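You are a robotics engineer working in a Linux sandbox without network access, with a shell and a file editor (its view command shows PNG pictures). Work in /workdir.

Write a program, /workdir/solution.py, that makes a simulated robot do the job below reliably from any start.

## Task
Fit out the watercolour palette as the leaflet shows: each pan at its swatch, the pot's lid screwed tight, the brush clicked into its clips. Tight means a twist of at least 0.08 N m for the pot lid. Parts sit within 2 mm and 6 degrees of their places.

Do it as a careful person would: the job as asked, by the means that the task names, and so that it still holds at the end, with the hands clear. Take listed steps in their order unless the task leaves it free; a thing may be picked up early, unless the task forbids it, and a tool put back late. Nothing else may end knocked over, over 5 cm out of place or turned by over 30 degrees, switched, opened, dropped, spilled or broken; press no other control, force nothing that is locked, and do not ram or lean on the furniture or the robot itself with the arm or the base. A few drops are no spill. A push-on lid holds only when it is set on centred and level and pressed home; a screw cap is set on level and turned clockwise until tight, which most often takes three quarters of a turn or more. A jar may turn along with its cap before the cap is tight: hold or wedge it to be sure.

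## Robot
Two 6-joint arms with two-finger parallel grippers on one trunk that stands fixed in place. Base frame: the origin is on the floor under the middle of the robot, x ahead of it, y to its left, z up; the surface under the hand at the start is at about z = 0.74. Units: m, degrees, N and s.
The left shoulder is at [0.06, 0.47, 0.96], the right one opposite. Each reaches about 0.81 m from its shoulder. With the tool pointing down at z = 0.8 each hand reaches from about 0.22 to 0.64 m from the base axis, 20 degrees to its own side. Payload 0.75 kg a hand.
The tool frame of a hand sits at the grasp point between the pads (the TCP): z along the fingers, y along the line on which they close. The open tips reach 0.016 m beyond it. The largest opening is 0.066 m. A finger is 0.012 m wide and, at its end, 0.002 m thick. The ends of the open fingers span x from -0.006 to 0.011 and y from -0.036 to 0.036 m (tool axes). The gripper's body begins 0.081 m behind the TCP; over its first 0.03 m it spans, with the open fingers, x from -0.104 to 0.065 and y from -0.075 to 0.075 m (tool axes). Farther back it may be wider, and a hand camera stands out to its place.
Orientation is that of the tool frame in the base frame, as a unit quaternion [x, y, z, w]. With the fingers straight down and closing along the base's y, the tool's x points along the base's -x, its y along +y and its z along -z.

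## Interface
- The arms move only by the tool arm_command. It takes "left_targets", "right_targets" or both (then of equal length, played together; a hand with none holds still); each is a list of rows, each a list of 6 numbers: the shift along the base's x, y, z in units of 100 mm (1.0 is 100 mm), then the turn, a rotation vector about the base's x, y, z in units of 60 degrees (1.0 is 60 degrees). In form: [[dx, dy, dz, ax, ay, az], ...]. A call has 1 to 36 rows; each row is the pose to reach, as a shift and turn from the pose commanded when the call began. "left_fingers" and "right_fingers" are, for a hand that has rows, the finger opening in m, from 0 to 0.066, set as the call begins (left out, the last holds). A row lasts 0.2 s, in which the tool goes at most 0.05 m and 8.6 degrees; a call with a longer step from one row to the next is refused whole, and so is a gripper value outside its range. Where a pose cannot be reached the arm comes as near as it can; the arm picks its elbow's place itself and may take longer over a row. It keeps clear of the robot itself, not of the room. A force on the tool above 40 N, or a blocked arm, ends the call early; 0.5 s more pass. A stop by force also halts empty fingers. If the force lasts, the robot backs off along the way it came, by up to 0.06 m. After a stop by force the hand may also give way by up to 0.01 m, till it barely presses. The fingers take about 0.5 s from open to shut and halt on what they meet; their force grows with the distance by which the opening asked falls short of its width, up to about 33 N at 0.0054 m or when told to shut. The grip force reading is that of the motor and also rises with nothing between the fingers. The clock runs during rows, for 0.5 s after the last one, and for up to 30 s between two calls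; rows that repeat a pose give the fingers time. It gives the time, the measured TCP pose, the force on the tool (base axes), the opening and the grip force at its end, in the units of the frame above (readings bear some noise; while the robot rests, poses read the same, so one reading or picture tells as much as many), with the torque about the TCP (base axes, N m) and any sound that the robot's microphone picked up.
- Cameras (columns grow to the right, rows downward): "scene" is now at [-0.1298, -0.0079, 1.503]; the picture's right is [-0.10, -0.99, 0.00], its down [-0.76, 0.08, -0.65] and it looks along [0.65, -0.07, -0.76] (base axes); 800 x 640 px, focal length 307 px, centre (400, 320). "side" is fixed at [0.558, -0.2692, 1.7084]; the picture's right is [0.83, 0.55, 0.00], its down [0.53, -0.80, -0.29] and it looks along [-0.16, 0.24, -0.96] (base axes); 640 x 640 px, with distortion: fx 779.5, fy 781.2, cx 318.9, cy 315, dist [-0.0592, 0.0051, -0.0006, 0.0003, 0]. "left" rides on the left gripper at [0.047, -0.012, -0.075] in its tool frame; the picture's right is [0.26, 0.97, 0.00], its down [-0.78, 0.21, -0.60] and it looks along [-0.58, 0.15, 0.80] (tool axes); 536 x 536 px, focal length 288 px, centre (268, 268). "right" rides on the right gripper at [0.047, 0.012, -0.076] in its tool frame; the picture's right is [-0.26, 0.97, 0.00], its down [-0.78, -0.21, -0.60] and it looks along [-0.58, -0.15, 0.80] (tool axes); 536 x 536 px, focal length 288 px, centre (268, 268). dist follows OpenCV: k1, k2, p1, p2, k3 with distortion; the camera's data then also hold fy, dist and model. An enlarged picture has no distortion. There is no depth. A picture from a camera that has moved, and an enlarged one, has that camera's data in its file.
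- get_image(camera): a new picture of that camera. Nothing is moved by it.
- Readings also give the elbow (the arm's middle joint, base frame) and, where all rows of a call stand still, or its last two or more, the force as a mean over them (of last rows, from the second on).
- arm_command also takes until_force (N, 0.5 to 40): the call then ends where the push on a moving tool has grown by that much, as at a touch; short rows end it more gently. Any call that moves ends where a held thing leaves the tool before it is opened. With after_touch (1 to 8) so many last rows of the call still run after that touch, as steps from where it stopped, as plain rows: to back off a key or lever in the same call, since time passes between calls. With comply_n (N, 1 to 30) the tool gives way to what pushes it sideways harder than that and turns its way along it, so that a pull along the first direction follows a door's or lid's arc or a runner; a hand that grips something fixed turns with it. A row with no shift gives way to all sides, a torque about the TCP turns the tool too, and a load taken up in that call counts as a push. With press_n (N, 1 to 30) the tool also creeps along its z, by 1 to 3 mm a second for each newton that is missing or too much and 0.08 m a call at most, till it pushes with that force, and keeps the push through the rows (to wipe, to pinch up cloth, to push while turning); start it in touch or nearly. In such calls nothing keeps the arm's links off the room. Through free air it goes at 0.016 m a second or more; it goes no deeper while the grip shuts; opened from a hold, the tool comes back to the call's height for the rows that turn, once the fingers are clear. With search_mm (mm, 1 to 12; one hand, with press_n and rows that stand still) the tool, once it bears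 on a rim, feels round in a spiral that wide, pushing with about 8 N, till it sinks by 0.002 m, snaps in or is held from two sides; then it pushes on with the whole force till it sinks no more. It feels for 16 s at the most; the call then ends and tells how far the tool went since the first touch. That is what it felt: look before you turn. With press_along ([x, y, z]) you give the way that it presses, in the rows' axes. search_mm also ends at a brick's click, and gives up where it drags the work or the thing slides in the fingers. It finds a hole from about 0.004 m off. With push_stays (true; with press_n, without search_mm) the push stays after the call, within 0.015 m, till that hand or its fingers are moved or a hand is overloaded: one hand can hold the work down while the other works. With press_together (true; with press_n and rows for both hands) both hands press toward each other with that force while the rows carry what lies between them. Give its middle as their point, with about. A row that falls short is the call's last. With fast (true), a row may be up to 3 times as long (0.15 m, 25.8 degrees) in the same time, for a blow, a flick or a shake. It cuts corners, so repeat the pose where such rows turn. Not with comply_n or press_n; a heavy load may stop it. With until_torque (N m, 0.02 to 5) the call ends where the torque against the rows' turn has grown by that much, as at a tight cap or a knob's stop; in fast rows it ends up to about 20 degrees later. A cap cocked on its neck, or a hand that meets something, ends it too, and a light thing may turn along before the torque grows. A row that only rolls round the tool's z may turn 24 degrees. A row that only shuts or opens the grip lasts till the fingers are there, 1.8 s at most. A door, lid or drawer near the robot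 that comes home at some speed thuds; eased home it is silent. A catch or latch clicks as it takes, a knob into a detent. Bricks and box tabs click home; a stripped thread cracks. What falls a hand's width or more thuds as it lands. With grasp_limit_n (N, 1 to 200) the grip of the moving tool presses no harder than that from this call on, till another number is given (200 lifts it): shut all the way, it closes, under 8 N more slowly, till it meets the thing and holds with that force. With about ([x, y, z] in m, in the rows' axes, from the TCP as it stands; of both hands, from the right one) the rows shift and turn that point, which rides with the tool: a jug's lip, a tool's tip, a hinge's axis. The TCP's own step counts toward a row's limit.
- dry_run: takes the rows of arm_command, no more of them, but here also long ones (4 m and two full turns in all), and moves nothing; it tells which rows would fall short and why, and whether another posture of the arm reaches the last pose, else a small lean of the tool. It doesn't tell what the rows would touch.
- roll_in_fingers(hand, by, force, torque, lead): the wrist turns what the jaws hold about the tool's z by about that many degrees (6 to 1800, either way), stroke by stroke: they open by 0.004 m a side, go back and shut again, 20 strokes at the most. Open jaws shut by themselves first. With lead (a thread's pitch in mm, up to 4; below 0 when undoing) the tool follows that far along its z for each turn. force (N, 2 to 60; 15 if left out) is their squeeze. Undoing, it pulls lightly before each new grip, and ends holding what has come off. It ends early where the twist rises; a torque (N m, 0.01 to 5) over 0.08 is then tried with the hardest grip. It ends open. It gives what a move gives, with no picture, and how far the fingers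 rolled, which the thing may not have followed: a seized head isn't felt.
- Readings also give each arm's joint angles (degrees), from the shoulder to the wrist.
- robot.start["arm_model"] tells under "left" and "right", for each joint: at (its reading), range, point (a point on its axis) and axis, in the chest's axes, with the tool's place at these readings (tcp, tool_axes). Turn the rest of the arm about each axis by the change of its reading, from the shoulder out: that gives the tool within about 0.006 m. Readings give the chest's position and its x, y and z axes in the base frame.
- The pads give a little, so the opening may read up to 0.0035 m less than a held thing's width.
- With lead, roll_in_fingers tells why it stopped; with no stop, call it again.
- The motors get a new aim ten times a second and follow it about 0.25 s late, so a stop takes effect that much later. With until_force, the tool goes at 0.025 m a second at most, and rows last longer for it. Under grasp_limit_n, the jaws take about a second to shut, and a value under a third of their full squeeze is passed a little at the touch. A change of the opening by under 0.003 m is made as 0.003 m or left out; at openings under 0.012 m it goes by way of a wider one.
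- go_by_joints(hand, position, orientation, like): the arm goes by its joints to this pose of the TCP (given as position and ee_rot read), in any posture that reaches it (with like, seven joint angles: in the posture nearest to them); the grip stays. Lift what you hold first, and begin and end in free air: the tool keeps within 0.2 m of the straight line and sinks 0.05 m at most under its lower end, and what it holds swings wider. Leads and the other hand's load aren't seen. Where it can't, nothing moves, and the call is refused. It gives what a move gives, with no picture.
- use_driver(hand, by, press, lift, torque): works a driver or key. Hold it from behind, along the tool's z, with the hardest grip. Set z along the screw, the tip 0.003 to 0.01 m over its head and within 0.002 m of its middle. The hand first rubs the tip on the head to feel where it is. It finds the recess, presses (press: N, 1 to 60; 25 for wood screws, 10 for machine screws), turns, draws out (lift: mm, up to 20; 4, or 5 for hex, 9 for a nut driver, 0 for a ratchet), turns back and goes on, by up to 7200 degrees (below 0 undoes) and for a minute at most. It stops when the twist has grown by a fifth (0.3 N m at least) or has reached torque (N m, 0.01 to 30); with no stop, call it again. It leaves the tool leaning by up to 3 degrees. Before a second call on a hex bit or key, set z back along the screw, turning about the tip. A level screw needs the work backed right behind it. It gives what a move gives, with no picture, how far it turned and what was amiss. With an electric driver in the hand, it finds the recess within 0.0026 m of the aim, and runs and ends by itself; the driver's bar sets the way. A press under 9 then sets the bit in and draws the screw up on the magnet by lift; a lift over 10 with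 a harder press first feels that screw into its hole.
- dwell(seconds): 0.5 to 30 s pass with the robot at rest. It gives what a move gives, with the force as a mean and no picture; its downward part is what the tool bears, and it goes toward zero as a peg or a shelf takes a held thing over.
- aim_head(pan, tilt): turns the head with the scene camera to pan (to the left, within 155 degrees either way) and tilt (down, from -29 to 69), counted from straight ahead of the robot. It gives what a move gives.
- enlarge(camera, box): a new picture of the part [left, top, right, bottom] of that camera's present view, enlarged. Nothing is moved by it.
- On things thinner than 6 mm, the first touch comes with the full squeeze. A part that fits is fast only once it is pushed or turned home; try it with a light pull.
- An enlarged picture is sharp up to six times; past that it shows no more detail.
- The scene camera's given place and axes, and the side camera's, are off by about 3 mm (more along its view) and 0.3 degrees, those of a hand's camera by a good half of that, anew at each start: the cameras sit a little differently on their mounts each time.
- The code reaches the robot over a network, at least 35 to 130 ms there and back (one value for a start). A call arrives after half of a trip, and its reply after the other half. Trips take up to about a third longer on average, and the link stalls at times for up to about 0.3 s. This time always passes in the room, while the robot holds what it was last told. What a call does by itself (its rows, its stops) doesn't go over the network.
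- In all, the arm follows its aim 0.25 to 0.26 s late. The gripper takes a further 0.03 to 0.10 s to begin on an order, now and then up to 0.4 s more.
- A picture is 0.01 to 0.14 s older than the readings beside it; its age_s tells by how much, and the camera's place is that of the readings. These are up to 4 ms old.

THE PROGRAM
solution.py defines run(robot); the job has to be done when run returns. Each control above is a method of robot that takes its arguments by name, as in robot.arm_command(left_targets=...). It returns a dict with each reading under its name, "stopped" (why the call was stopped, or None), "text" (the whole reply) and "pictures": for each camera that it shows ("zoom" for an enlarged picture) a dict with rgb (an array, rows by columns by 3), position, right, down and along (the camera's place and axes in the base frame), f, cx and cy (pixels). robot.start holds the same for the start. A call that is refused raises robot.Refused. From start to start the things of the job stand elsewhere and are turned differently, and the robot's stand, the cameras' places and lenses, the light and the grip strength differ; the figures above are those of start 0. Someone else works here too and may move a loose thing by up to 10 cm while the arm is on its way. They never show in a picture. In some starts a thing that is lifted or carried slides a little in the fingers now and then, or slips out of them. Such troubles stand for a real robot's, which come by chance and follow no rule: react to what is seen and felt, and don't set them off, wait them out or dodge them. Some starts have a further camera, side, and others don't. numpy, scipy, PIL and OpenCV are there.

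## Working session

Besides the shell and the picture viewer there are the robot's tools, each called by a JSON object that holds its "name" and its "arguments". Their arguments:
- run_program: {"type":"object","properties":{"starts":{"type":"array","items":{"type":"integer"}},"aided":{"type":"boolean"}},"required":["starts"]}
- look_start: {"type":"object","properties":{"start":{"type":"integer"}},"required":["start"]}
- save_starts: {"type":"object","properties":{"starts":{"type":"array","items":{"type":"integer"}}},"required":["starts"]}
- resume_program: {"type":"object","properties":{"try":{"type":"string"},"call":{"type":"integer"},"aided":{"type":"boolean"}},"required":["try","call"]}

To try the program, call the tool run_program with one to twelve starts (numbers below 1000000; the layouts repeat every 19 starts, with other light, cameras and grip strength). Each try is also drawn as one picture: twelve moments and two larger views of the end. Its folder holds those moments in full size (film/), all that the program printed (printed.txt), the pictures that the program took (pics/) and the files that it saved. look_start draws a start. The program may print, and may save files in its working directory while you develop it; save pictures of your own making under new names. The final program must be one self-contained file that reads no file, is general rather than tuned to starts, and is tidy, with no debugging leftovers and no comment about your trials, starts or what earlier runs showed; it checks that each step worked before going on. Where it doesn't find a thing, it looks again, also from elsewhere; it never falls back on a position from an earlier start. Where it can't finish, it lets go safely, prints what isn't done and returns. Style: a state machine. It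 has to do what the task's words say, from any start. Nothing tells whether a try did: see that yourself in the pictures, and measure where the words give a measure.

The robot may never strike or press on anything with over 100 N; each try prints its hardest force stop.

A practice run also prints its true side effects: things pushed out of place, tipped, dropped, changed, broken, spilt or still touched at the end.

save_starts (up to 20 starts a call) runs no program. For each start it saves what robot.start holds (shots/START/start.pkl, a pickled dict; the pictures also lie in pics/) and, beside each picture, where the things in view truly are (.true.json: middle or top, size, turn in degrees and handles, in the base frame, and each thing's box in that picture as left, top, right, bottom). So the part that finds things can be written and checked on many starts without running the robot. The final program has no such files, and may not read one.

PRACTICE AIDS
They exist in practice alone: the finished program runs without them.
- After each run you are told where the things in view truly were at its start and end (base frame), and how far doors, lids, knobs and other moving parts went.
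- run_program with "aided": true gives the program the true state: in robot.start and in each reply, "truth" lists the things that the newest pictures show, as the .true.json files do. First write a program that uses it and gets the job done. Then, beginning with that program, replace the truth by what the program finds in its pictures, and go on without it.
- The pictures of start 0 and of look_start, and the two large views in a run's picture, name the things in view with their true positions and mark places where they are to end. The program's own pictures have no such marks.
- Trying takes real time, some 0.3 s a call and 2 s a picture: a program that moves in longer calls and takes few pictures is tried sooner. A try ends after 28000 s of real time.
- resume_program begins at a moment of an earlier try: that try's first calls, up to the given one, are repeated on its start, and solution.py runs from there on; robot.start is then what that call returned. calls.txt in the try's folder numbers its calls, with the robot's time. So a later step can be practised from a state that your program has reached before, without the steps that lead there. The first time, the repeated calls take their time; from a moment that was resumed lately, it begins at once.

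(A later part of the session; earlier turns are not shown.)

```bash
cd /workdir && cat src/30_arm.py
```

```text
# ---------------------------------------------------------------- the arms

DOWN = frame(np.diag([-1.0, 1, -1]))
WIDE_OPEN = 0.066
CAMERA_MOUNTS = {
    "left": frame(Rotation.from_quat([-0.249, -0.1915, 0.5789, 0.7525]).as_matrix(), (0.0473, -0.0126, -0.0755)),
    "right": frame(Rotation.from_quat([-0.1915, -0.249, 0.7525, 0.5789]).as_matrix(), (0.0473, 0.0126, -0.0755)),
}


class Trouble(Exception):
    """A step did not work."""


def about_y(angle):
    c, s = np.cos(angle), np.sin(angle)
    return np.array([[c, 0, s], [0, 1, 0], [-s, 0, c]])


def about_z(angle):
    c, s = np.cos(angle), np.sin(angle)
    return np.array([[c, -s, 0], [s, c, 0], [0, 0, 1]])


def wrapped(angle):
    return (angle + np.pi) % (2 * np.pi) - np.pi


class Link:
    """The robot, its newest readings and what it has heard."""

    def __init__(self, robot):
        self.robot, self.now, self.sounds = robot, robot.start, ""

    def call(self, name, **arguments):
        reply = getattr(self.robot, name)(**arguments)
        if "left_position" in reply:
            self.now = reply
        self.sounds += f" {reply.get('heard') or ''}".rstrip()
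        return reply

    def picture(self, camera, box=None):
        if box is None:
            return self.call("get_image", camera=camera)["pictures"][camera]
        return self.call("enlarge", camera=camera, box=[int(edge) for edge in box])["pictures"]["zoom"]


class Arm:
    """One arm with its hand camera. Poses are true ones: the readings, corrected by what it has seen.

    The joints sag and stick, so each is aimed past its goal by its sag and its play.
    """
    PLAY = np.array([0.11, 0.7, 0.32, 0.1, 0.2, 0.13]) * DEG
    STIFFNESS = np.array([70, 250, 370, 30, 80, 15])
    LOWEST = np.array([-120, -60, 5, -110, 15, -173]) * DEG
    HIGHEST = np.array([120, 69.5, 170, 110, 124, 173]) * DEG

    def __init__(self, link, hand):
        self.link, self.hand = link, hand
        start = link.robot.start
        model = start["arm_model"][hand]
        points = np.array(model["point"] + [model["tcp"]]) + start["chest position"]
        self.shoulder = points[1]
        self.upper, self.fore, self.length = norm(np.diff(points[[1, 3, 5, 7]], axis=0), axis=1)
        self.crank = np.arccos((points[3, 2] - points[1, 2]) / self.upper) - model["at"][1] * DEG
        self.errors = np.zeros(9)
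        self.doubt = np.diag(np.r_[np.array([1.3, 0.8, 0.9, 3.5, 3, 3.5]) * DEG, np.array([6, 4, 2]) * MM] ** 2)
        self.mount, self.mount_known = CAMERA_MOUNTS[hand], False
        self.wish = self.joints
        self.aim = self.inverse(shift(*start[hand + "_position"]) @ shift(z=6 * MM) @ DOWN)
        self.bias, self.load = np.zeros(6), np.zeros(6)
        self.aim_known = True
        self.in_hand = None
        self.held = None
        self.find_mount(start["pictures"][hand])

    # kinematics

    def forward(self, q):
        base = about_z(q[0])
        forearm = base @ about_y(q[1] + q[2])
        tool = forearm @ about_z(q[3]) @ about_y(q[4]) @ about_z(q[5])
        elbow = self.shoulder + self.upper * (base @ about_y(q[1] + self.crank))[:, 2]
        return frame(tool, elbow + self.fore * forearm[:, 2] + self.length * tool[:, 2])

    def inverse(self, pose):
        wrist = pose[:3, 3] - self.length * pose[:3, 2] - self.shoulder
        a, b, d = self.upper, self.fore, norm(wrist)
        azimuth, polar = np.arctan2(wrist[1], wrist[0]), np.arccos(wrist[2] / d)
        upper = polar - np.arccos(min(1, (a * a + d * d - b * b) / (2 * a * d)))
        fore = polar + np.arccos(min(1, (b * b + d * d - a * a) / (2 * b * d)))
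        r = (about_z(azimuth) @ about_y(fore)).T @ pose[:3, :3]
        return np.array([azimuth, upper - self.crank, fore - upper + self.crank, np.arctan2(r[1, 2], r[0, 2]),
                         np.arccos(np.clip(r[2, 2], -1, 1)), np.arctan2(r[2, 1], -r[2, 0])])

    def true_pose(self, q, errors):
        return shift(*errors[6:]) @ self.forward(q + errors[:6])

    def solve(self, pose):
        """The joint readings at which the tool truly has this pose."""
        return wrapped(self.inverse(shift(*-self.errors[6:]) @ pose) - self.errors[:6])

    def strain(self, pose):
        """0 for an easy pose, growing towards the joints' limits; infinite with too little to spare."""
        q = self.solve(pose)
        spare = np.minimum(q - self.LOWEST, self.HIGHEST - q)
        return np.inf if spare.min() < 3 * DEG else (np.maximum(0, 1.5 - spare / (10 * DEG)) ** 2).sum()

    def sag(self, q):
        upper, fore = np.sin(q[1] + self.crank), np.sin(q[1] + q[2])
        tool = self.forward(q)[:2, 2] @ [np.cos(q[0]), np.sin(q[0])]
        return self.bias + np.array([0, -1.14 * upper - 0.32 * fore + 0.16 * tool, -0.26 * fore - 0.51 * tool,
                                     0, -0.28 * tool, 0]) * DEG

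    def give(self, q, push):
        """How far the joints give way when the tool pushes downwards with this force."""
        drop = [self.forward(q)[2, 3] - self.forward(q + step)[2, 3] for step in np.eye(6) * 1e-5]
        return push * np.array(drop) / 1e-5 / self.STIFFNESS

    # readings

    @property
    def joints(self):
        now = self.link.now
        return self.inverse(frame(Rotation.from_quat(now[self.hand + "_ee_rot"]).as_matrix(),
                                  now[self.hand + "_position"]))

    @property
    def pose(self):
        return self.true_pose(self.joints, self.errors)

    @property
    def gap(self):
        return self.link.now[self.hand + "_finger_gap"]

    @property
    def force(self):
        return self.link.now[self.hand + "_wrist_force"][2]

    @property
    def torque(self):
        return self.link.now[self.hand + "_ft_torque"][2]

    # seeing

    def find_mount(self, picture):
        """Where the camera sits, from the open fingertips in its picture."""
        shot = Shot(picture, CAMERA_MOUNTS[self.hand])
        starts = [shift(x, y) for x, y in itertools.product((0, -2.5 * MM, 2.5 * MM), repeat=2)]
        fit = best_fit(shot, Fingers, np.eye(4), spread(1.5, 1.5, 0.12, 0.12), starts)
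        if fit.support > 0.8:
            self.mount, self.mount_known = inv(fit.pose) @ shot.pose, True

    def shoot(self):
        picture = self.link.picture(self.hand)
        if not self.mount_known and self.gap > WIDE_OPEN - MM:
            self.find_mount(picture)
        shot = Shot(picture, self.pose @ self.mount, self.hand)
        for side in (-1, 1):
            shot.hide(apply(self.pose, Fingers.finger(side, self.gap)))
        return shot

    def learn(self, fit, known, covariance):
        """Refine the joint offsets by a thing just seen, whose pose is known so well; gives its pose anew."""
        q, relative = self.joints, inv(self.pose) @ fit.pose

        def misfit(errors):
            return untwist(inv(known) @ self.true_pose(q, errors) @ relative)

        noise = inv(fit.info + np.eye(6)) + covariance + spread(0.8, 0.8, 0.2, 0.15)
        slope = np.stack([(misfit(self.errors + step) - misfit(self.errors)) / 1e-5 for step in np.eye(9) * 1e-5], 1)
        gain = self.doubt @ slope.T @ inv(slope @ self.doubt @ slope.T + noise)
        self.errors = self.errors - gain @ misfit(self.errors)
        self.doubt = self.doubt - gain @ slope @ self.doubt
        self.doubt += np.diag(np.r_[np.full(6, 0.03 * DEG), np.full(3, 0.2 * MM)] ** 2)
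        return self.pose @ relative

    # moving

    def sweep(self, start, end, step=0.03):
        """Poses between two, the wrist going straight while the hand turns the way that its roll allows."""
        change = self.solve(end) - self.solve(start)
        yaw = np.arctan2(end[1, 1], end[0, 1]) - np.arctan2(start[1, 1], start[0, 1])
        yaw = change[0] - change[5] + wrapped(yaw - change[0] + change[5])
        rest = rotvec(about_z(-yaw) @ end[:3, :3] @ start[:3, :3].T)
        first, last = (pose[:3, 3] - self.length * pose[:3, 2] * [1, 1, 0] for pose in (start, end))
        count = int(max(norm(last - first), np.hypot(yaw, norm(rest)) * 0.26) / step) + 1
        poses = []
        for share in np.arange(1, count + 1) / count:
            tool = about_z(share * yaw) @ rot(share * rest) @ start[:3, :3]
            poses.append(frame(tool, first + share * (last - first) + self.length * tool[:, 2] * [1, 1, 0]))
        return poses

    def follow(self, poses, pressing=False, push=0.0):
        """Go through these poses. While pressing, go on from the last goal instead of from the reading."""
        wish = self.wish if pressing else self.joints
        slack = self.aim - wish - self.sag(wish) - self.load
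        self.load = self.give(wish, push)
        aims = []
        for goal in map(self.solve, poses):
            if (goal < self.LOWEST).any() or (goal > self.HIGHEST).any():
                raise Trouble(f"the {self.hand} hand can't reach its goal")
            band = self.PLAY + np.maximum(0, abs(slack) - self.PLAY) * np.exp(-abs(goal - wish) / (3 * DEG))
            slack = np.clip(slack + 12 * (goal - wish), np.where(slack < 0, -band, -self.PLAY),
                            np.where(slack > 0, band, self.PLAY))
            if push:
                slack = self.PLAY * [0, 1, 0, 0, 0, 0]
            aims.append(goal + self.sag(goal) + slack + self.load)
            wish = goal
        self.wish = wish
        aims.append(aims[-1])
        while aims:
            rows, reached = self.rows_towards(aims)
            self.command(rows)
            self.aim = reached
        if not pressing:
            self.bias += 0.25 * np.clip(wish - self.joints, -0.5 * DEG, 0.5 * DEG)

    def rows_towards(self, aims):
        """Takes as many aims off the list as fit into one call; gives their rows and the last of them."""
        origin, reached, rows = self.forward(self.aim), self.aim, [np.zeros(6)]
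        while aims and len(rows) <= 36 and norm(rows[-1][3:]) < 2.5:
            pose = self.forward(aims[0])
            row = np.r_[(pose[:3, 3] - origin[:3, 3]) * 10, rotvec(pose @ inv(origin)) / (60 * DEG)]
            if norm((row - rows[-1])[:3]) > 0.49 or norm((row - rows[-1])[3:]) > 0.141:
                aims.insert(0, (reached + aims[0]) / 2)
            else:
                rows.append(row)
                reached = aims.pop(0)
        return rows[1:], reached

    def command(self, rows, fingers=None, **options):
        options[self.hand + "_targets"] = np.asarray(rows, float).tolist()
        if fingers is not None:
            options[self.hand + "_fingers"] = float(np.clip(fingers, 0, WIDE_OPEN))
        stopped = self.link.call("arm_command", **options)["stopped"]
        if stopped:
            self.wish, self.load, self.aim_known = self.joints, np.zeros(6), False
            self.aim = self.wish + self.sag(self.wish)
            raise Trouble(f"the {self.hand} hand was stopped: {stopped}")

    def renew_aim(self):
        """A stop leaves the commanded pose unknown; a move by the joints sets it outright."""
        pose = self.forward(self.aim)
        self.link.call("go_by_joints", hand=self.hand, position=pose[:3, 3].tolist(),
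                       orientation=Rotation.from_matrix(pose[:3, :3]).as_quat().tolist())
        self.aim_known = True

    def go(self, *goals, pressing=False, push=0.0):
        """Go through these poses on straight ways."""
        poses = [self.true_pose(self.wish, self.errors) if pressing else self.pose]
        for goal in goals:
            poses += self.sweep(poses[-1], goal)
        self.follow(poses[1:], pressing, push)

    def settle(self, goal, sideways, height, tries=5):
        """Go to a pose nearby, and correct until the tool is this close to it."""
        for _ in range(tries):
            off, turned = self.pose[:3, 3] - goal[:3, 3], rotvec(self.pose @ inv(goal))
            if norm(off[:2]) < sideways and abs(off[2]) < height and norm(turned) < 0.8 * DEG:
                return
            self.go(goal)

    def tipped(self, goal, corner, tilt, offset):
        """The tool's pose that has the held part tilted about a corner, and shifted, from where goal has it."""
        return goal @ self.in_hand @ frame(rot(tilt), corner + offset) @ shift(*-corner) @ inv(self.in_hand)

    def at_own_height(self, goal):
        return shift(z=self.pose[2, 3] - goal[2, 3]) @ goal

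    def feel_down(self, goal):
        """Sink towards a pose in small steps until the tool is there or bears on something."""
        bias = self.bias.copy()
        for _ in range(10 + int((self.pose - goal)[2, 3] / (2 * MM))):
            height = self.pose[2, 3]
            self.go(shift(z=-2 * MM) @ self.at_own_height(goal))
            lag = (self.aim - self.joints - self.sag(self.joints))[1]
            bears = height - self.pose[2, 3] < 0.6 * MM and (lag > 1.3 * DEG or self.force > 9)
            if bears or self.pose[2, 3] < goal[2, 3]:
                break
        self.bias, self.wish = bias, self.joints

    def set_fingers(self, opening, **options):
        self.command([np.zeros(6)], opening, **options)
```

```bash
cd /workdir && cat src/60_job.py
```

```text
# ---------------------------------------------------------------- the job

STROKE, STEP, THREAD = 320 * DEG, 40 * DEG, 540 * DEG
TIGHT = 0.11
PATIENCE = 10


class State(enum.Enum):
    SURVEY = enum.auto()
    CALIBRATE = enum.auto()
    CHOOSE = enum.auto()
    SEARCH = enum.auto()
    PLAN = enum.auto()
    PICK = enum.auto()
    SET_DOWN = enum.auto()
    INSERT = enum.auto()
    PUT_ON = enum.auto()
    TIGHTEN = enum.auto()
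    CLIP = enum.auto()
    CHECK = enum.auto()
    INSPECT = enum.auto()
    RECOVER = enum.auto()
    FINISH = enum.auto()
    END = enum.auto()


class Job:
    """The state machine. Each state is the method of its name, and returns the next state."""

    def __init__(self, robot):
        self.link = Link(robot)
        self.arms = [Arm(self.link, hand) for hand in ("left", "right")]
        self.bench = Bench()
        self.uncalibrated = list(self.arms)
        self.part = self.route = None
        self.troubles = self.troubles_in_hand = self.relays = self.inspections = 0
        self.twists = []

    def run(self):
        state = State.SURVEY
        while state is not State.END:
            try:
                state = getattr(self, state.name.lower())()
            except (Trouble, self.link.robot.Refused) as trouble:
                print(f"{state.name.lower()}: {trouble}")
                self.troubles += 1
                if state is State.FINISH:
                    state = State.END
                else:
                    state = State.RECOVER if self.troubles < PATIENCE + 3 else State.FINISH
        undone = [part.name for part in self.bench.parts if not part.placed]
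        print("Not done: " + ", ".join(undone) if undone else "The palette is fitted out.")

    @property
    def holding(self):
        return any(arm.held for arm in self.arms)

    # moving about

    def travel(self, arm, goal):
        """Up, across and down, as low as the things in the way allow."""
        start = arm.pose
        points = np.vstack(Fingers.hull(round(arm.gap, 3)))
        if arm.held:
            points = np.vstack([points, apply(arm.in_hand, arm.held.shape.body)])
        for height in [*np.arange(min(start[2, 3], goal[2, 3]), 0.93, 0.008), 0.93]:
            first, last = (shift(z=max(0, height - pose[2, 3])) @ pose for pose in (start, goal))
            way = arm.sweep(first, last, 0.01)
            if self.bench.heights and not any(self.bench.overlap(apply(pose, points), 2) for pose in way):
                break
        arm.go(first, first, last, last, goal)

    def park(self, arm):
        rest = flat(0.28, 0.9 * arm.shoulder[1], 0.96, 0) @ DOWN
        if norm(arm.pose[:3, 3] - rest[:3, 3]) > 0.03:
            self.travel(arm, rest)
        if not arm.aim_known:
            arm.renew_aim()

    def take_turn(self, arm):
        for other in self.arms:
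            if other is not arm:
                self.park(other)

    def let_go(self, arm):
        arm.held.pose = arm.pose @ arm.in_hand
        arm.held = None
        arm.set_fingers(arm.gap + LEAVING_ROOM + MM)
        arm.go(shift(z=HOVER) @ arm.pose)

    # looking

    def head_shot(self):
        """The table as the head camera sees it, in two enlarged halves; finds the palette in it."""
        for arm in self.arms:
            self.park(arm)
        self.link.call("aim_head", pan=-4 + 6 * (self.troubles % 3 - 1) * (self.troubles > 1), tilt=55)
        whole = Shot(self.link.picture("scene"))
        pixels = whole.project(prism(box(240, 480, 460, -40), 740, 760))
        size = np.array(whole.hidden.shape[::-1])
        unit = int(np.ceil(min((np.ptp(pixels, axis=0) / [10, 4]).max(), size[0] // 10)))
        half = np.array([5, 2]) * unit
        left, top = np.clip((pixels.min(0) + pixels.max(0)) / 2 - half, 0, size - 2 * half)
        halves = [self.link.picture("scene", (x, top, x + 5 * unit, top + 4 * unit)) for x in (left, left + 5 * unit)]
        shot = Shot(dict(halves[0], rgb=np.hstack([half["rgb"] for half in halves])))
        shot.hide(BASE_PLATE)
        fits = search(shot, PALETTE, (0.44, -0.06, PALETTE_TOP), (0.25, 0.4), 3)
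        if not fits:
            raise Trouble("the palette is not in sight")
        self.bench.palette = flat(*fits[0].pose[:2, 3], PALETTE_TOP, yaw_of(fits[0].pose))
        return shot

    def fit_palette(self, shot, starts):
        fit = best_fit(shot, PALETTE, starts[0], spread(5, 3, 1.5, 2), starts)
        if fit.support < 0.7 or fit.seen < 0.03:
            raise Trouble("the palette is not where it was")
        return fit

    def see_seat(self, arm, shot):
        """The part's seat by a hand camera's picture of the palette, which also refines the calibration."""
        bench = self.bench
        bench.hide_placed(shot)
        fit = self.fit_palette(shot, [bench.palette @ shift(x * MM, y * MM) for x, y in [(0, 0), *ring(5, 6)]])
        note("swatch", *[f"{bench.misfits(shot, fit.pose, p)[k]:.0f}" for k, p in enumerate(PALETTE.swatches)], f"{fit.support:.2f} {fit.seen:.2f}", untwist(inv(bench.palette) @ fit.pose) * [1e3, 1e3, 1e3, 57, 57, 57])
        if sum(bench.misfits(shot, fit.pose, points)[k] > 8 for k, points in enumerate(PALETTE.swatches)) > 1:
            raise Trouble("the swatches are not where they were")
        seen = arm.learn(fit, bench.palette, spread(3, 0.1, 0.05, 1))
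        bench.palette = flat(*seen[:2, 3], PALETTE_TOP, yaw_of(seen))
        return seen @ self.part.seat

    def see_part(self, arm):
        """Measure the loose part anew from close by."""
        shot, part, shape, bench = arm.shoot(), self.part, self.part.shape, self.bench
        bench.hide_placed(shot, but=part)
        starts = [shift(x * MM, y * MM) @ part.pose for x, y in [(0, 0), *ring(4, 6)]]
        fit = best_fit(shot, shape, part.pose, spread(5, 1.5, 0.7, 5 if shape.symmetry else 0.1), starts)
        fits = [fit] if fit.support > 0.7 and looks_right(shot, shape, fit.pose) else []
        fits = fits or bench.lying(shot, shape, part.pose[:2, 3], (0.03, 0.03), 3)
        if not fits:
            part.pose = None
            raise Trouble(f"the {part.name} is not where it was")
        pose = fits[0].pose
        if shape is PAN:
            misfits = bench.misfits(shot, pose)
            note("paint", part.swatch, misfits)
            likest = bench.pans[misfits.argmin()]
            if misfits[part.swatch] > 8 and not likest.placed:
                part.pose, likest.pose = likest.pose, pose
                raise Trouble(f"what was taken for {part.name} is {likest.name}")
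        turned = wrapped(yaw_of(pose) - yaw_of(part.pose))
        period = 2 * np.pi / shape.symmetry if shape.symmetry else 1e-6
        return pose @ turn(Z, -period * round(turned / period))

    def see_in_hand(self, arm):
        """Measure the held part against the fingers; gives the picture, with the part masked."""
        part, shot = arm.held, arm.shoot()
        if arm.gap < self.route.hold.width - 0.005:
            raise Trouble(f"the {part.name} has slipped out of the fingers")
        to_part = np.kron(np.eye(2), arm.in_hand[:3, :3].T)
        loose = 0.3 if part.shape is BRUSH else 1
        slip = np.diag(np.r_[np.array([2, 0.5, 1.5 * loose]) * MM, np.array([0.7, 3 * loose, 0.7]) * DEG] ** 2)
        starts = [arm.pose @ shift(x * MM, 0, z * MM) @ arm.in_hand for x, z in [(0, 0), *ring(3, 6)]]
        fit = best_fit(shot, part.shape, starts[0], to_part @ slip @ to_part.T, starts)
        note("in hand", part.name, f"{fit.support:.2f} {fit.seen:.2f}", untwist(inv(arm.pose) @ fit.pose @ inv(arm.in_hand)) * [1e3, 1e3, 1e3, 57, 57, 57])
        if fit.support < 0.65:
            raise Trouble(f"the {part.name} is not seen in the hand")
        arm.in_hand = inv(arm.pose) @ fit.pose
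        shot.hide(apply(fit.pose, part.shape.body), 4)
        return shot

    def see_neck(self, arm):
        """The lid's seat by a picture of the held lid and the pot."""
        bench, shot = self.bench, self.see_in_hand(arm)
        guess = bench.seat(bench.pot)
        starts = [guess @ shift(x * MM, y * MM) for x, y in [(0, 0), *ring(3, 6)]]
        fit = best_fit(shot, POT, guess, spread(3, 0.7, 0.3, 0.1), starts)
        note("neck", f"{fit.support:.2f} {fit.seen:.2f}", untwist(inv(guess) @ fit.pose) * [1e3, 1e3, 1e3, 57, 57, 57])
        if fit.support < 0.7:
            raise Trouble("the pot is not where it was")
        bench.palette = shift(*(fit.pose - guess)[:2, 3]) @ bench.palette
        return bench.seat(bench.lid)

    # aiming

    def seating(self, arm, seat):
        """The tool's pose that has the held part on this seat."""
        return seat @ self.route.seated @ inv(arm.in_hand)

    def aim_at_seat(self, arm):
        return self.seating(arm, self.see_seat(arm, self.see_in_hand(arm)))

    def go_over_seat(self, arm):
        self.travel(arm, shift(z=0.02) @ self.seating(arm, self.bench.seat(self.part)))

    def towards_shoulder(self, arm):
        """The level direction to the arm's shoulder, in the frame of the part on its seat."""
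        way = apply(inv(self.bench.seat(self.part) @ self.route.seated), arm.shoulder) * [1, 1, 0]
        return way / norm(way)

    def wound_back(self, arm, tool):
        """The turn of the lid under this tool pose that leaves the wrist a whole stroke."""
        return turn(Z, arm.solve(tool)[5] + STROKE / 2)

    # states

    def survey(self):
        """Find the palette, the loose parts and what else stands about."""
        bench, shot = self.bench, self.head_shot()
        bench.note_swatches(shot, bench.palette)
        bench.forget_gone(shot)
        if not self.holding:
            bench.register(shot, bench.MIDDLE, (0.26, 0.48))
            bench.map_clutter(shot)
        bench.map_heights()
        return State.CALIBRATE if self.uncalibrated else State.CHOOSE

    def calibrate(self):
        """Look at the palette from two sides, to learn how far an arm's joints are from their readings."""
        bench, arm = self.bench, self.uncalibrated[0]
        self.take_turn(arm)
        poses = views(bench, arm, bench.palette[:3, 3])
        poses[1:] = [pose for pose in poses if pose[:2, 1] @ poses[0][:2, 1] < 0.2][:1]
        for pose in poses:
            self.travel(arm, pose)
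            shot = arm.shoot()
            swings = sorted(itertools.product((0, -5, 5, -10, 10), repeat=2), key=norm)[:21]
            starts = [shot.pose @ twist(np.r_[0, 0, 0, a * DEG, b * DEG, 0]) @ inv(shot.pose) @ bench.palette
                      for a, b in swings]
            rough = best_fit(shot, PALETTE, bench.palette, spread(30, 20, 6, 6), starts, (16, 12, 9, 6, 4, 2.5))
            fit = self.fit_palette(shot, [rough.pose])
            bench.note_swatches(shot, fit.pose)
            arm.learn(fit, bench.palette, spread(0.3, 0.1, 0.05, 0.1))
        self.uncalibrated.pop(0)
        return State.CALIBRATE if self.uncalibrated else State.CHOOSE

    def choose(self):
        waiting = [part for part in self.bench.parts if not part.placed]
        if not waiting:
            return State.INSPECT
        if self.part is not waiting[0]:
            self.part, self.relays = waiting[0], 0
        if self.holding:
            return State.PLAN
        if self.troubles >= PATIENCE:
            return State.FINISH
        return State.SEARCH if self.part.pose is None else State.PLAN

    def search(self):
        """Look round with the hand cameras, first along the strip that the robot's base hides."""
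        bench, part = self.bench, self.part
        bench.map_heights()
        for x, y in itertools.product((0.23, 0.38, 0.53), (0.2, 0, -0.18, -0.36)[::1 if part.shape is PAN else -1]):
            arm = self.arms[y < 0]
            poses = views(bench, arm, (x, y, TABLE))
            if poses:
                self.take_turn(arm)
                self.travel(arm, poses[self.troubles % len(poses)])
                bench.register(arm.shoot(), (x, y), (0.1, 0.14))
            if part.pose is not None:
                return State.PLAN
        raise Trouble(f"the {part.name} is nowhere to be seen")

    def plan(self):
        """Choose the arm, the hold and the route. A held part that keeps giving trouble is laid down."""
        planner = Planner(self.bench, self.arms, self.part, self.route.hold if self.holding else None)
        lay_down = self.holding and (self.troubles_in_hand > 1 or self.troubles >= PATIENCE)
        routes = [] if lay_down else planner.direct()
        if lay_down or self.relays < 3 and self.part is not self.bench.brush and all(r.cost > 4 for r in routes):
            routes += planner.relayed()
        routes = [route for route in routes if route.cost < np.inf]
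        if not routes:
            raise Trouble(f"the {self.part.name} or its place is out of reach")
        self.route = min(routes, key=lambda route: route.cost)
        return self.onward() if self.holding else State.PICK

    def onward(self):
        """The state that follows once the part is in the hand."""
        arm = self.route.hold.arm
        if self.part is self.bench.lid and self.bench.on_neck(arm.pose @ arm.in_hand):
            return State.TIGHTEN
        if self.route.spot is not None:
            return State.SET_DOWN
        return {LID: State.PUT_ON, BRUSH: State.CLIP}.get(self.part.shape, State.INSERT)

    def pick(self):
        """Come down on the part in two steps, measuring it before each, and grip it."""
        part, hold = self.part, self.route.hold
        arm, tool = hold.arm, self.route.taken @ hold.grip
        self.take_turn(arm)
        arm.set_fingers(hold.width + TAKING_ROOM)
        self.travel(arm, shift(z=HOVER) @ levelled(part.pose) @ tool)
        for height, closeness in ((part.shape.depth + 5 * MM, 3 * MM), (0, 1.2 * MM)):
            planned, part.pose = part.pose, self.see_part(arm)
            moved = untwist(inv(planned) @ part.pose)
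            if norm(moved[:3]) > 0.015 or abs(moved[5]) > 15 * DEG:
                raise Trouble(f"the {part.name} has been moved")
            arm.settle(shift(z=height) @ levelled(part.pose) @ tool, 1.8 * MM, closeness)
        arm.set_fingers(0, grasp_limit_n=part.shape.squeeze)
        if not -0.005 < arm.gap - hold.width < 0.002:
            raise Trouble(f"the {part.name} is not between the fingers")
        arm.held, arm.in_hand = part, inv(arm.pose) @ part.pose @ self.route.taken
        arm.in_hand[1, 3] = 0
        part.pose, part.tried, self.troubles_in_hand = None, True, 0
        return self.onward()

    def set_down(self):
        arm = self.route.hold.arm
        goal = self.route.spot @ inv(arm.in_hand)
        self.travel(arm, shift(z=10 * MM) @ goal)
        arm.feel_down(shift(z=-5 * MM) @ goal)
        self.let_go(arm)
        self.part.pose = flat(*self.part.pose[:2, 3], self.route.spot[2, 3], yaw_of(self.part.pose))
        self.relays += 1
        return State.CHOOSE

    def insert(self):
        """Dip one corner of the part into its recess, slide it to the walls there, and level it."""
        arm, shape = self.route.hold.arm, self.part.shape
        self.go_over_seat(arm)
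        side = np.copysign(1, self.towards_shoulder(arm)[:2])
        corner = np.r_[side * shape.size[:2] / (2 if shape.symmetry else 2.83), -shape.size[2]]
        tilt = np.cross(Z, np.r_[1.25 * MM / corner[:2], 0])

        def tool(inward, height, share=1.0):
            return arm.tipped(goal, corner, share * tilt, np.r_[side * (shape.play - inward * MM), height * MM])

        goal = self.aim_at_seat(arm)
        arm.go(tool(2.5, 16), tool(2.5, 9))
        arm.settle(tool(2.5, 9), 1.5 * MM, 2 * MM)
        goal = self.aim_at_seat(arm)
        arm.settle(tool(2.5, 8.5), MM, 2 * MM)
        arm.go(tool(2.5, 5), tool(2.5, 2), tool(2.5, 2), tool(0.5, 2), tool(-1.5, 2), tool(-1.5, 1.5),
               tool(-1.2, 1, 0.6), tool(-0.8, 0.5, 0.3), tool(0, 0, 0), tool(0.3, -1, 0), pressing=True)
        note("inserted", untwist(inv(goal @ arm.in_hand) @ arm.pose @ arm.in_hand) * [1e3, 1e3, 1e3, 57, 57, 57], arm.force)
        self.let_go(arm)
        return State.CHECK

    def put_on(self):
        """Measure the pot from beside the lid; hook one side of the lid over its neck, and level it."""
        arm, lid, bench = self.route.hold.arm, self.part, self.bench
        self.route.seated = self.wound_back(arm, bench.seat(lid) @ inv(arm.in_hand))
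        self.travel(arm, shift(z=0.02) @ self.seating(arm, bench.seat(lid)) @ shift(x=-0.036))
        goal = self.seating(arm, self.see_neck(arm))
        if tilt_of(goal @ DOWN) > 5 * DEG:
            raise Trouble("the lid has tipped in the fingers")
        near = self.towards_shoulder(arm)

        def tool(outward, height, share=1.0):
            return arm.tipped(goal, (18.5 * near - 13 * Z) * MM, share * 16 * DEG * np.cross(Z, near),
                              (outward * near + height * Z) * MM)

        def log(what): c = (18.5 * near - 13 * Z) * MM; c = (apply(inv(goal @ arm.in_hand) @ arm.pose @ arm.in_hand, c) - c) / MM; note("lid", what, f"{c @ near:.1f} {c @ np.cross(Z, near):.1f} {c[2]:.1f}", arm.force)  # note(
        arm.go(tool(4, 17), tool(4, 12), tool(4, 12))
        arm.settle(tool(4, 11), 1.5 * MM, 2 * MM)
        arm.feel_down(tool(4, 6.7))
        log("dipped")  # note(
        arm.go(tool(1, 5.6), tool(-2, 5.4), tool(-3, 5.3), pressing=True)
        log("pulled")  # note(
        arm.go(tool(-3, 5, 0.75), tool(-3, 4.6, 0.5), tool(-2.5, 4.2, 0.25), tool(-2, 3.8, 0), pressing=True)
        log("level")  # note(
        arm.feel_down(goal)
        log("down")  # note(
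        self.see_in_hand(arm)
        if not bench.on_neck(arm.pose @ arm.in_hand):
            raise Trouble("the lid is not on the pot's neck")
        self.twists = []
        return State.TIGHTEN

    def tighten(self):
        """One stroke of the wrist. The lid is pressed down, so that the pot turns along only once it is tight."""
        lid, hold, bench = self.part, self.route.hold, self.bench
        arm, start, tight = hold.arm, levelled(hold.arm.pose @ hold.arm.in_hand), False
        for angle in np.arange(STEP, STROKE / 2 - arm.joints[5] + 5 * DEG, STEP):
            run_down = len(self.twists) - THREAD // STEP
            goal = arm.at_own_height(start @ turn(Z, -angle) @ inv(arm.in_hand))
            arm.go(goal, pressing=True, push=14 if run_down >= 0 else 10)
            self.twists.append(arm.torque)
            note(f"turn {angle / DEG:.0f}", apply(inv(self.bench.seat(lid)), (arm.pose @ arm.in_hand)[:3, 3]) / MM, f"{arm.torque:.2f}", arm.force)
            tight = run_down >= 2 and np.median(self.twists[-3:]) > TIGHT
            if tight or bench.off_seat(lid, arm.pose @ arm.in_hand)[1] < -4 * MM:
                break
        arm.go(arm.pose)
        self.let_go(arm)
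        lid.pose = flat(*lid.pose[:2, 3], max(lid.pose[2, 3], bench.seat(lid)[2, 3]), yaw_of(lid.pose))
        if tight:
            inward = (bench.palette - lid.pose)[:2, 3]
            arm.go(flat(*lid.pose[:2, 3], bench.seat(lid)[2, 3] + HOVER, np.arctan2(inward[1], inward[0])) @ hold.grip)
            return State.CHECK
        if len(self.twists) * STEP > 3 * THREAD:
            raise Trouble("the lid does not get tight")
        self.route.taken = self.wound_back(arm, lid.pose @ hold.grip)
        return State.PICK

    def clip(self):
        """Lay the brush in its clips, and press until it is heard to snap in."""
        arm = self.route.hold.arm
        self.go_over_seat(arm)
        arm.go(shift(z=9 * MM) @ self.aim_at_seat(arm))
        self.link.sounds = ""
        for _ in range(8):
            goal = self.aim_at_seat(arm)
            arm.settle(shift(z=7 * MM) @ goal, MM, 2 * MM)
            arm.feel_down(shift(z=-4 * MM) @ goal)
            note("touch", untwist(inv(goal @ arm.in_hand) @ arm.pose @ arm.in_hand) * [1e3, 1e3, 1e3, 57, 57, 57], arm.force, self.link.sounds)
            for push in (9, 12, 15, 18, 21):
                if "snap" not in self.link.sounds and norm((arm.pose - goal)[:2, 3]) < 1.5 * MM:
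                    arm.go(arm.pose, pressing=True, push=push)
                    note("press", push, untwist(inv(goal @ arm.in_hand) @ arm.pose @ arm.in_hand) * [1e3, 1e3, 1e3, 57, 57, 57], arm.force, self.link.sounds)
            arm.go(arm.pose)
            if "snap" in self.link.sounds:
                self.let_go(arm)
                return self.tick_off()
            arm.go(shift(z=9 * MM) @ arm.pose)
        raise Trouble("the brush does not snap in")

    def check(self):
        """Measure the part just let go against the palette, in one picture."""
        arm, part, bench = self.route.hold.arm, self.part, self.bench
        shot = arm.shoot()
        bench.hide_placed(shot, but=part)
        doubt = spread(3, 4, 8, 4 if part.shape.symmetry else 0.1)
        starts = [part.pose] + [part.pose @ shift(x * MM, y * MM, 3 * MM) for x, y in ring(2, 4)]
        fit = best_fit(shot, part.shape, part.pose, doubt, starts)
        shot.hide(apply(fit.pose, part.shape.body), 4)
        relative = inv(arm.pose) @ fit.pose
        seat = self.see_seat(arm, shot)
        part.pose = arm.pose @ relative
        off = inv(seat) @ part.pose
        note("check", part.name, f"{fit.support:.2f}", off[:3, 3] / MM, f"{tilt_of(off) / DEG:.1f}")
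        sideways, height = part.shape.leeway
        if fit.support < 0.7 or norm(off[:2, 3]) > sideways or abs(off[2, 3]) > height or tilt_of(off) > 3 * DEG:
            raise Trouble(f"the {part.name} does not sit in its place")
        return self.tick_off()

    def tick_off(self):
        self.part.placed, self.part.pose, self.troubles = True, None, 0
        return State.CHOOSE

    def inspect(self):
        """With the hands clear, see that the parts are still in their places. The lid stands for the pot."""
        bench, shot = self.bench, self.head_shot()
        bench.lid.placed = bench.at_seat(shot, bench.lid) is not None
        shot.hide(np.vstack([apply(bench.seat(part), part.shape.body) for part in (bench.pot, bench.lid)]))
        for part in bench.parts:
            if part not in (bench.pot, bench.lid):
                part.placed = bench.at_seat(shot, part) is not None
        note("inspect", *[f"{Fit(shot, part.shape, bench.seat(part), spread(2, 1, 0.5, 2), (5, 3, 2, 1.5)).support:.2f}" for part in bench.parts], [part.name for part in bench.parts if not part.placed])
        self.inspections += 1
        return State.FINISH if self.inspections > 2 or all(part.placed for part in bench.parts) else State.SURVEY

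    def recover(self):
        """Free the hands, keeping hold of a part that can be lifted, and look at everything anew."""
        for arm in self.arms:
            if arm.held and arm.gap < self.route.hold.width - 0.005:
                arm.held = None
            elif arm.held is self.bench.lid and self.bench.on_neck(arm.pose @ arm.in_hand, 7 * MM):
                self.let_go(arm)
            elif not arm.held and arm.pose[2, 3] < 0.82:
                arm.set_fingers(arm.gap + LEAVING_ROOM)
            if arm.pose[2, 3] < 0.82:
                arm.go(shift(z=HOVER) @ arm.pose)
        self.troubles_in_hand += self.holding
        return State.SURVEY

    def finish(self):
        """Lower what is still held until it rests, and take both hands clear."""
        for arm in self.arms:
            if arm.held:
                floor = shift(z=TABLE - apply(arm.pose @ arm.in_hand, arm.held.shape.body)[:, 2].min()) @ arm.pose
                arm.feel_down(floor)
                self.let_go(arm)
            self.park(arm)
        return State.END


def run(robot):
    Job(robot).run()
```

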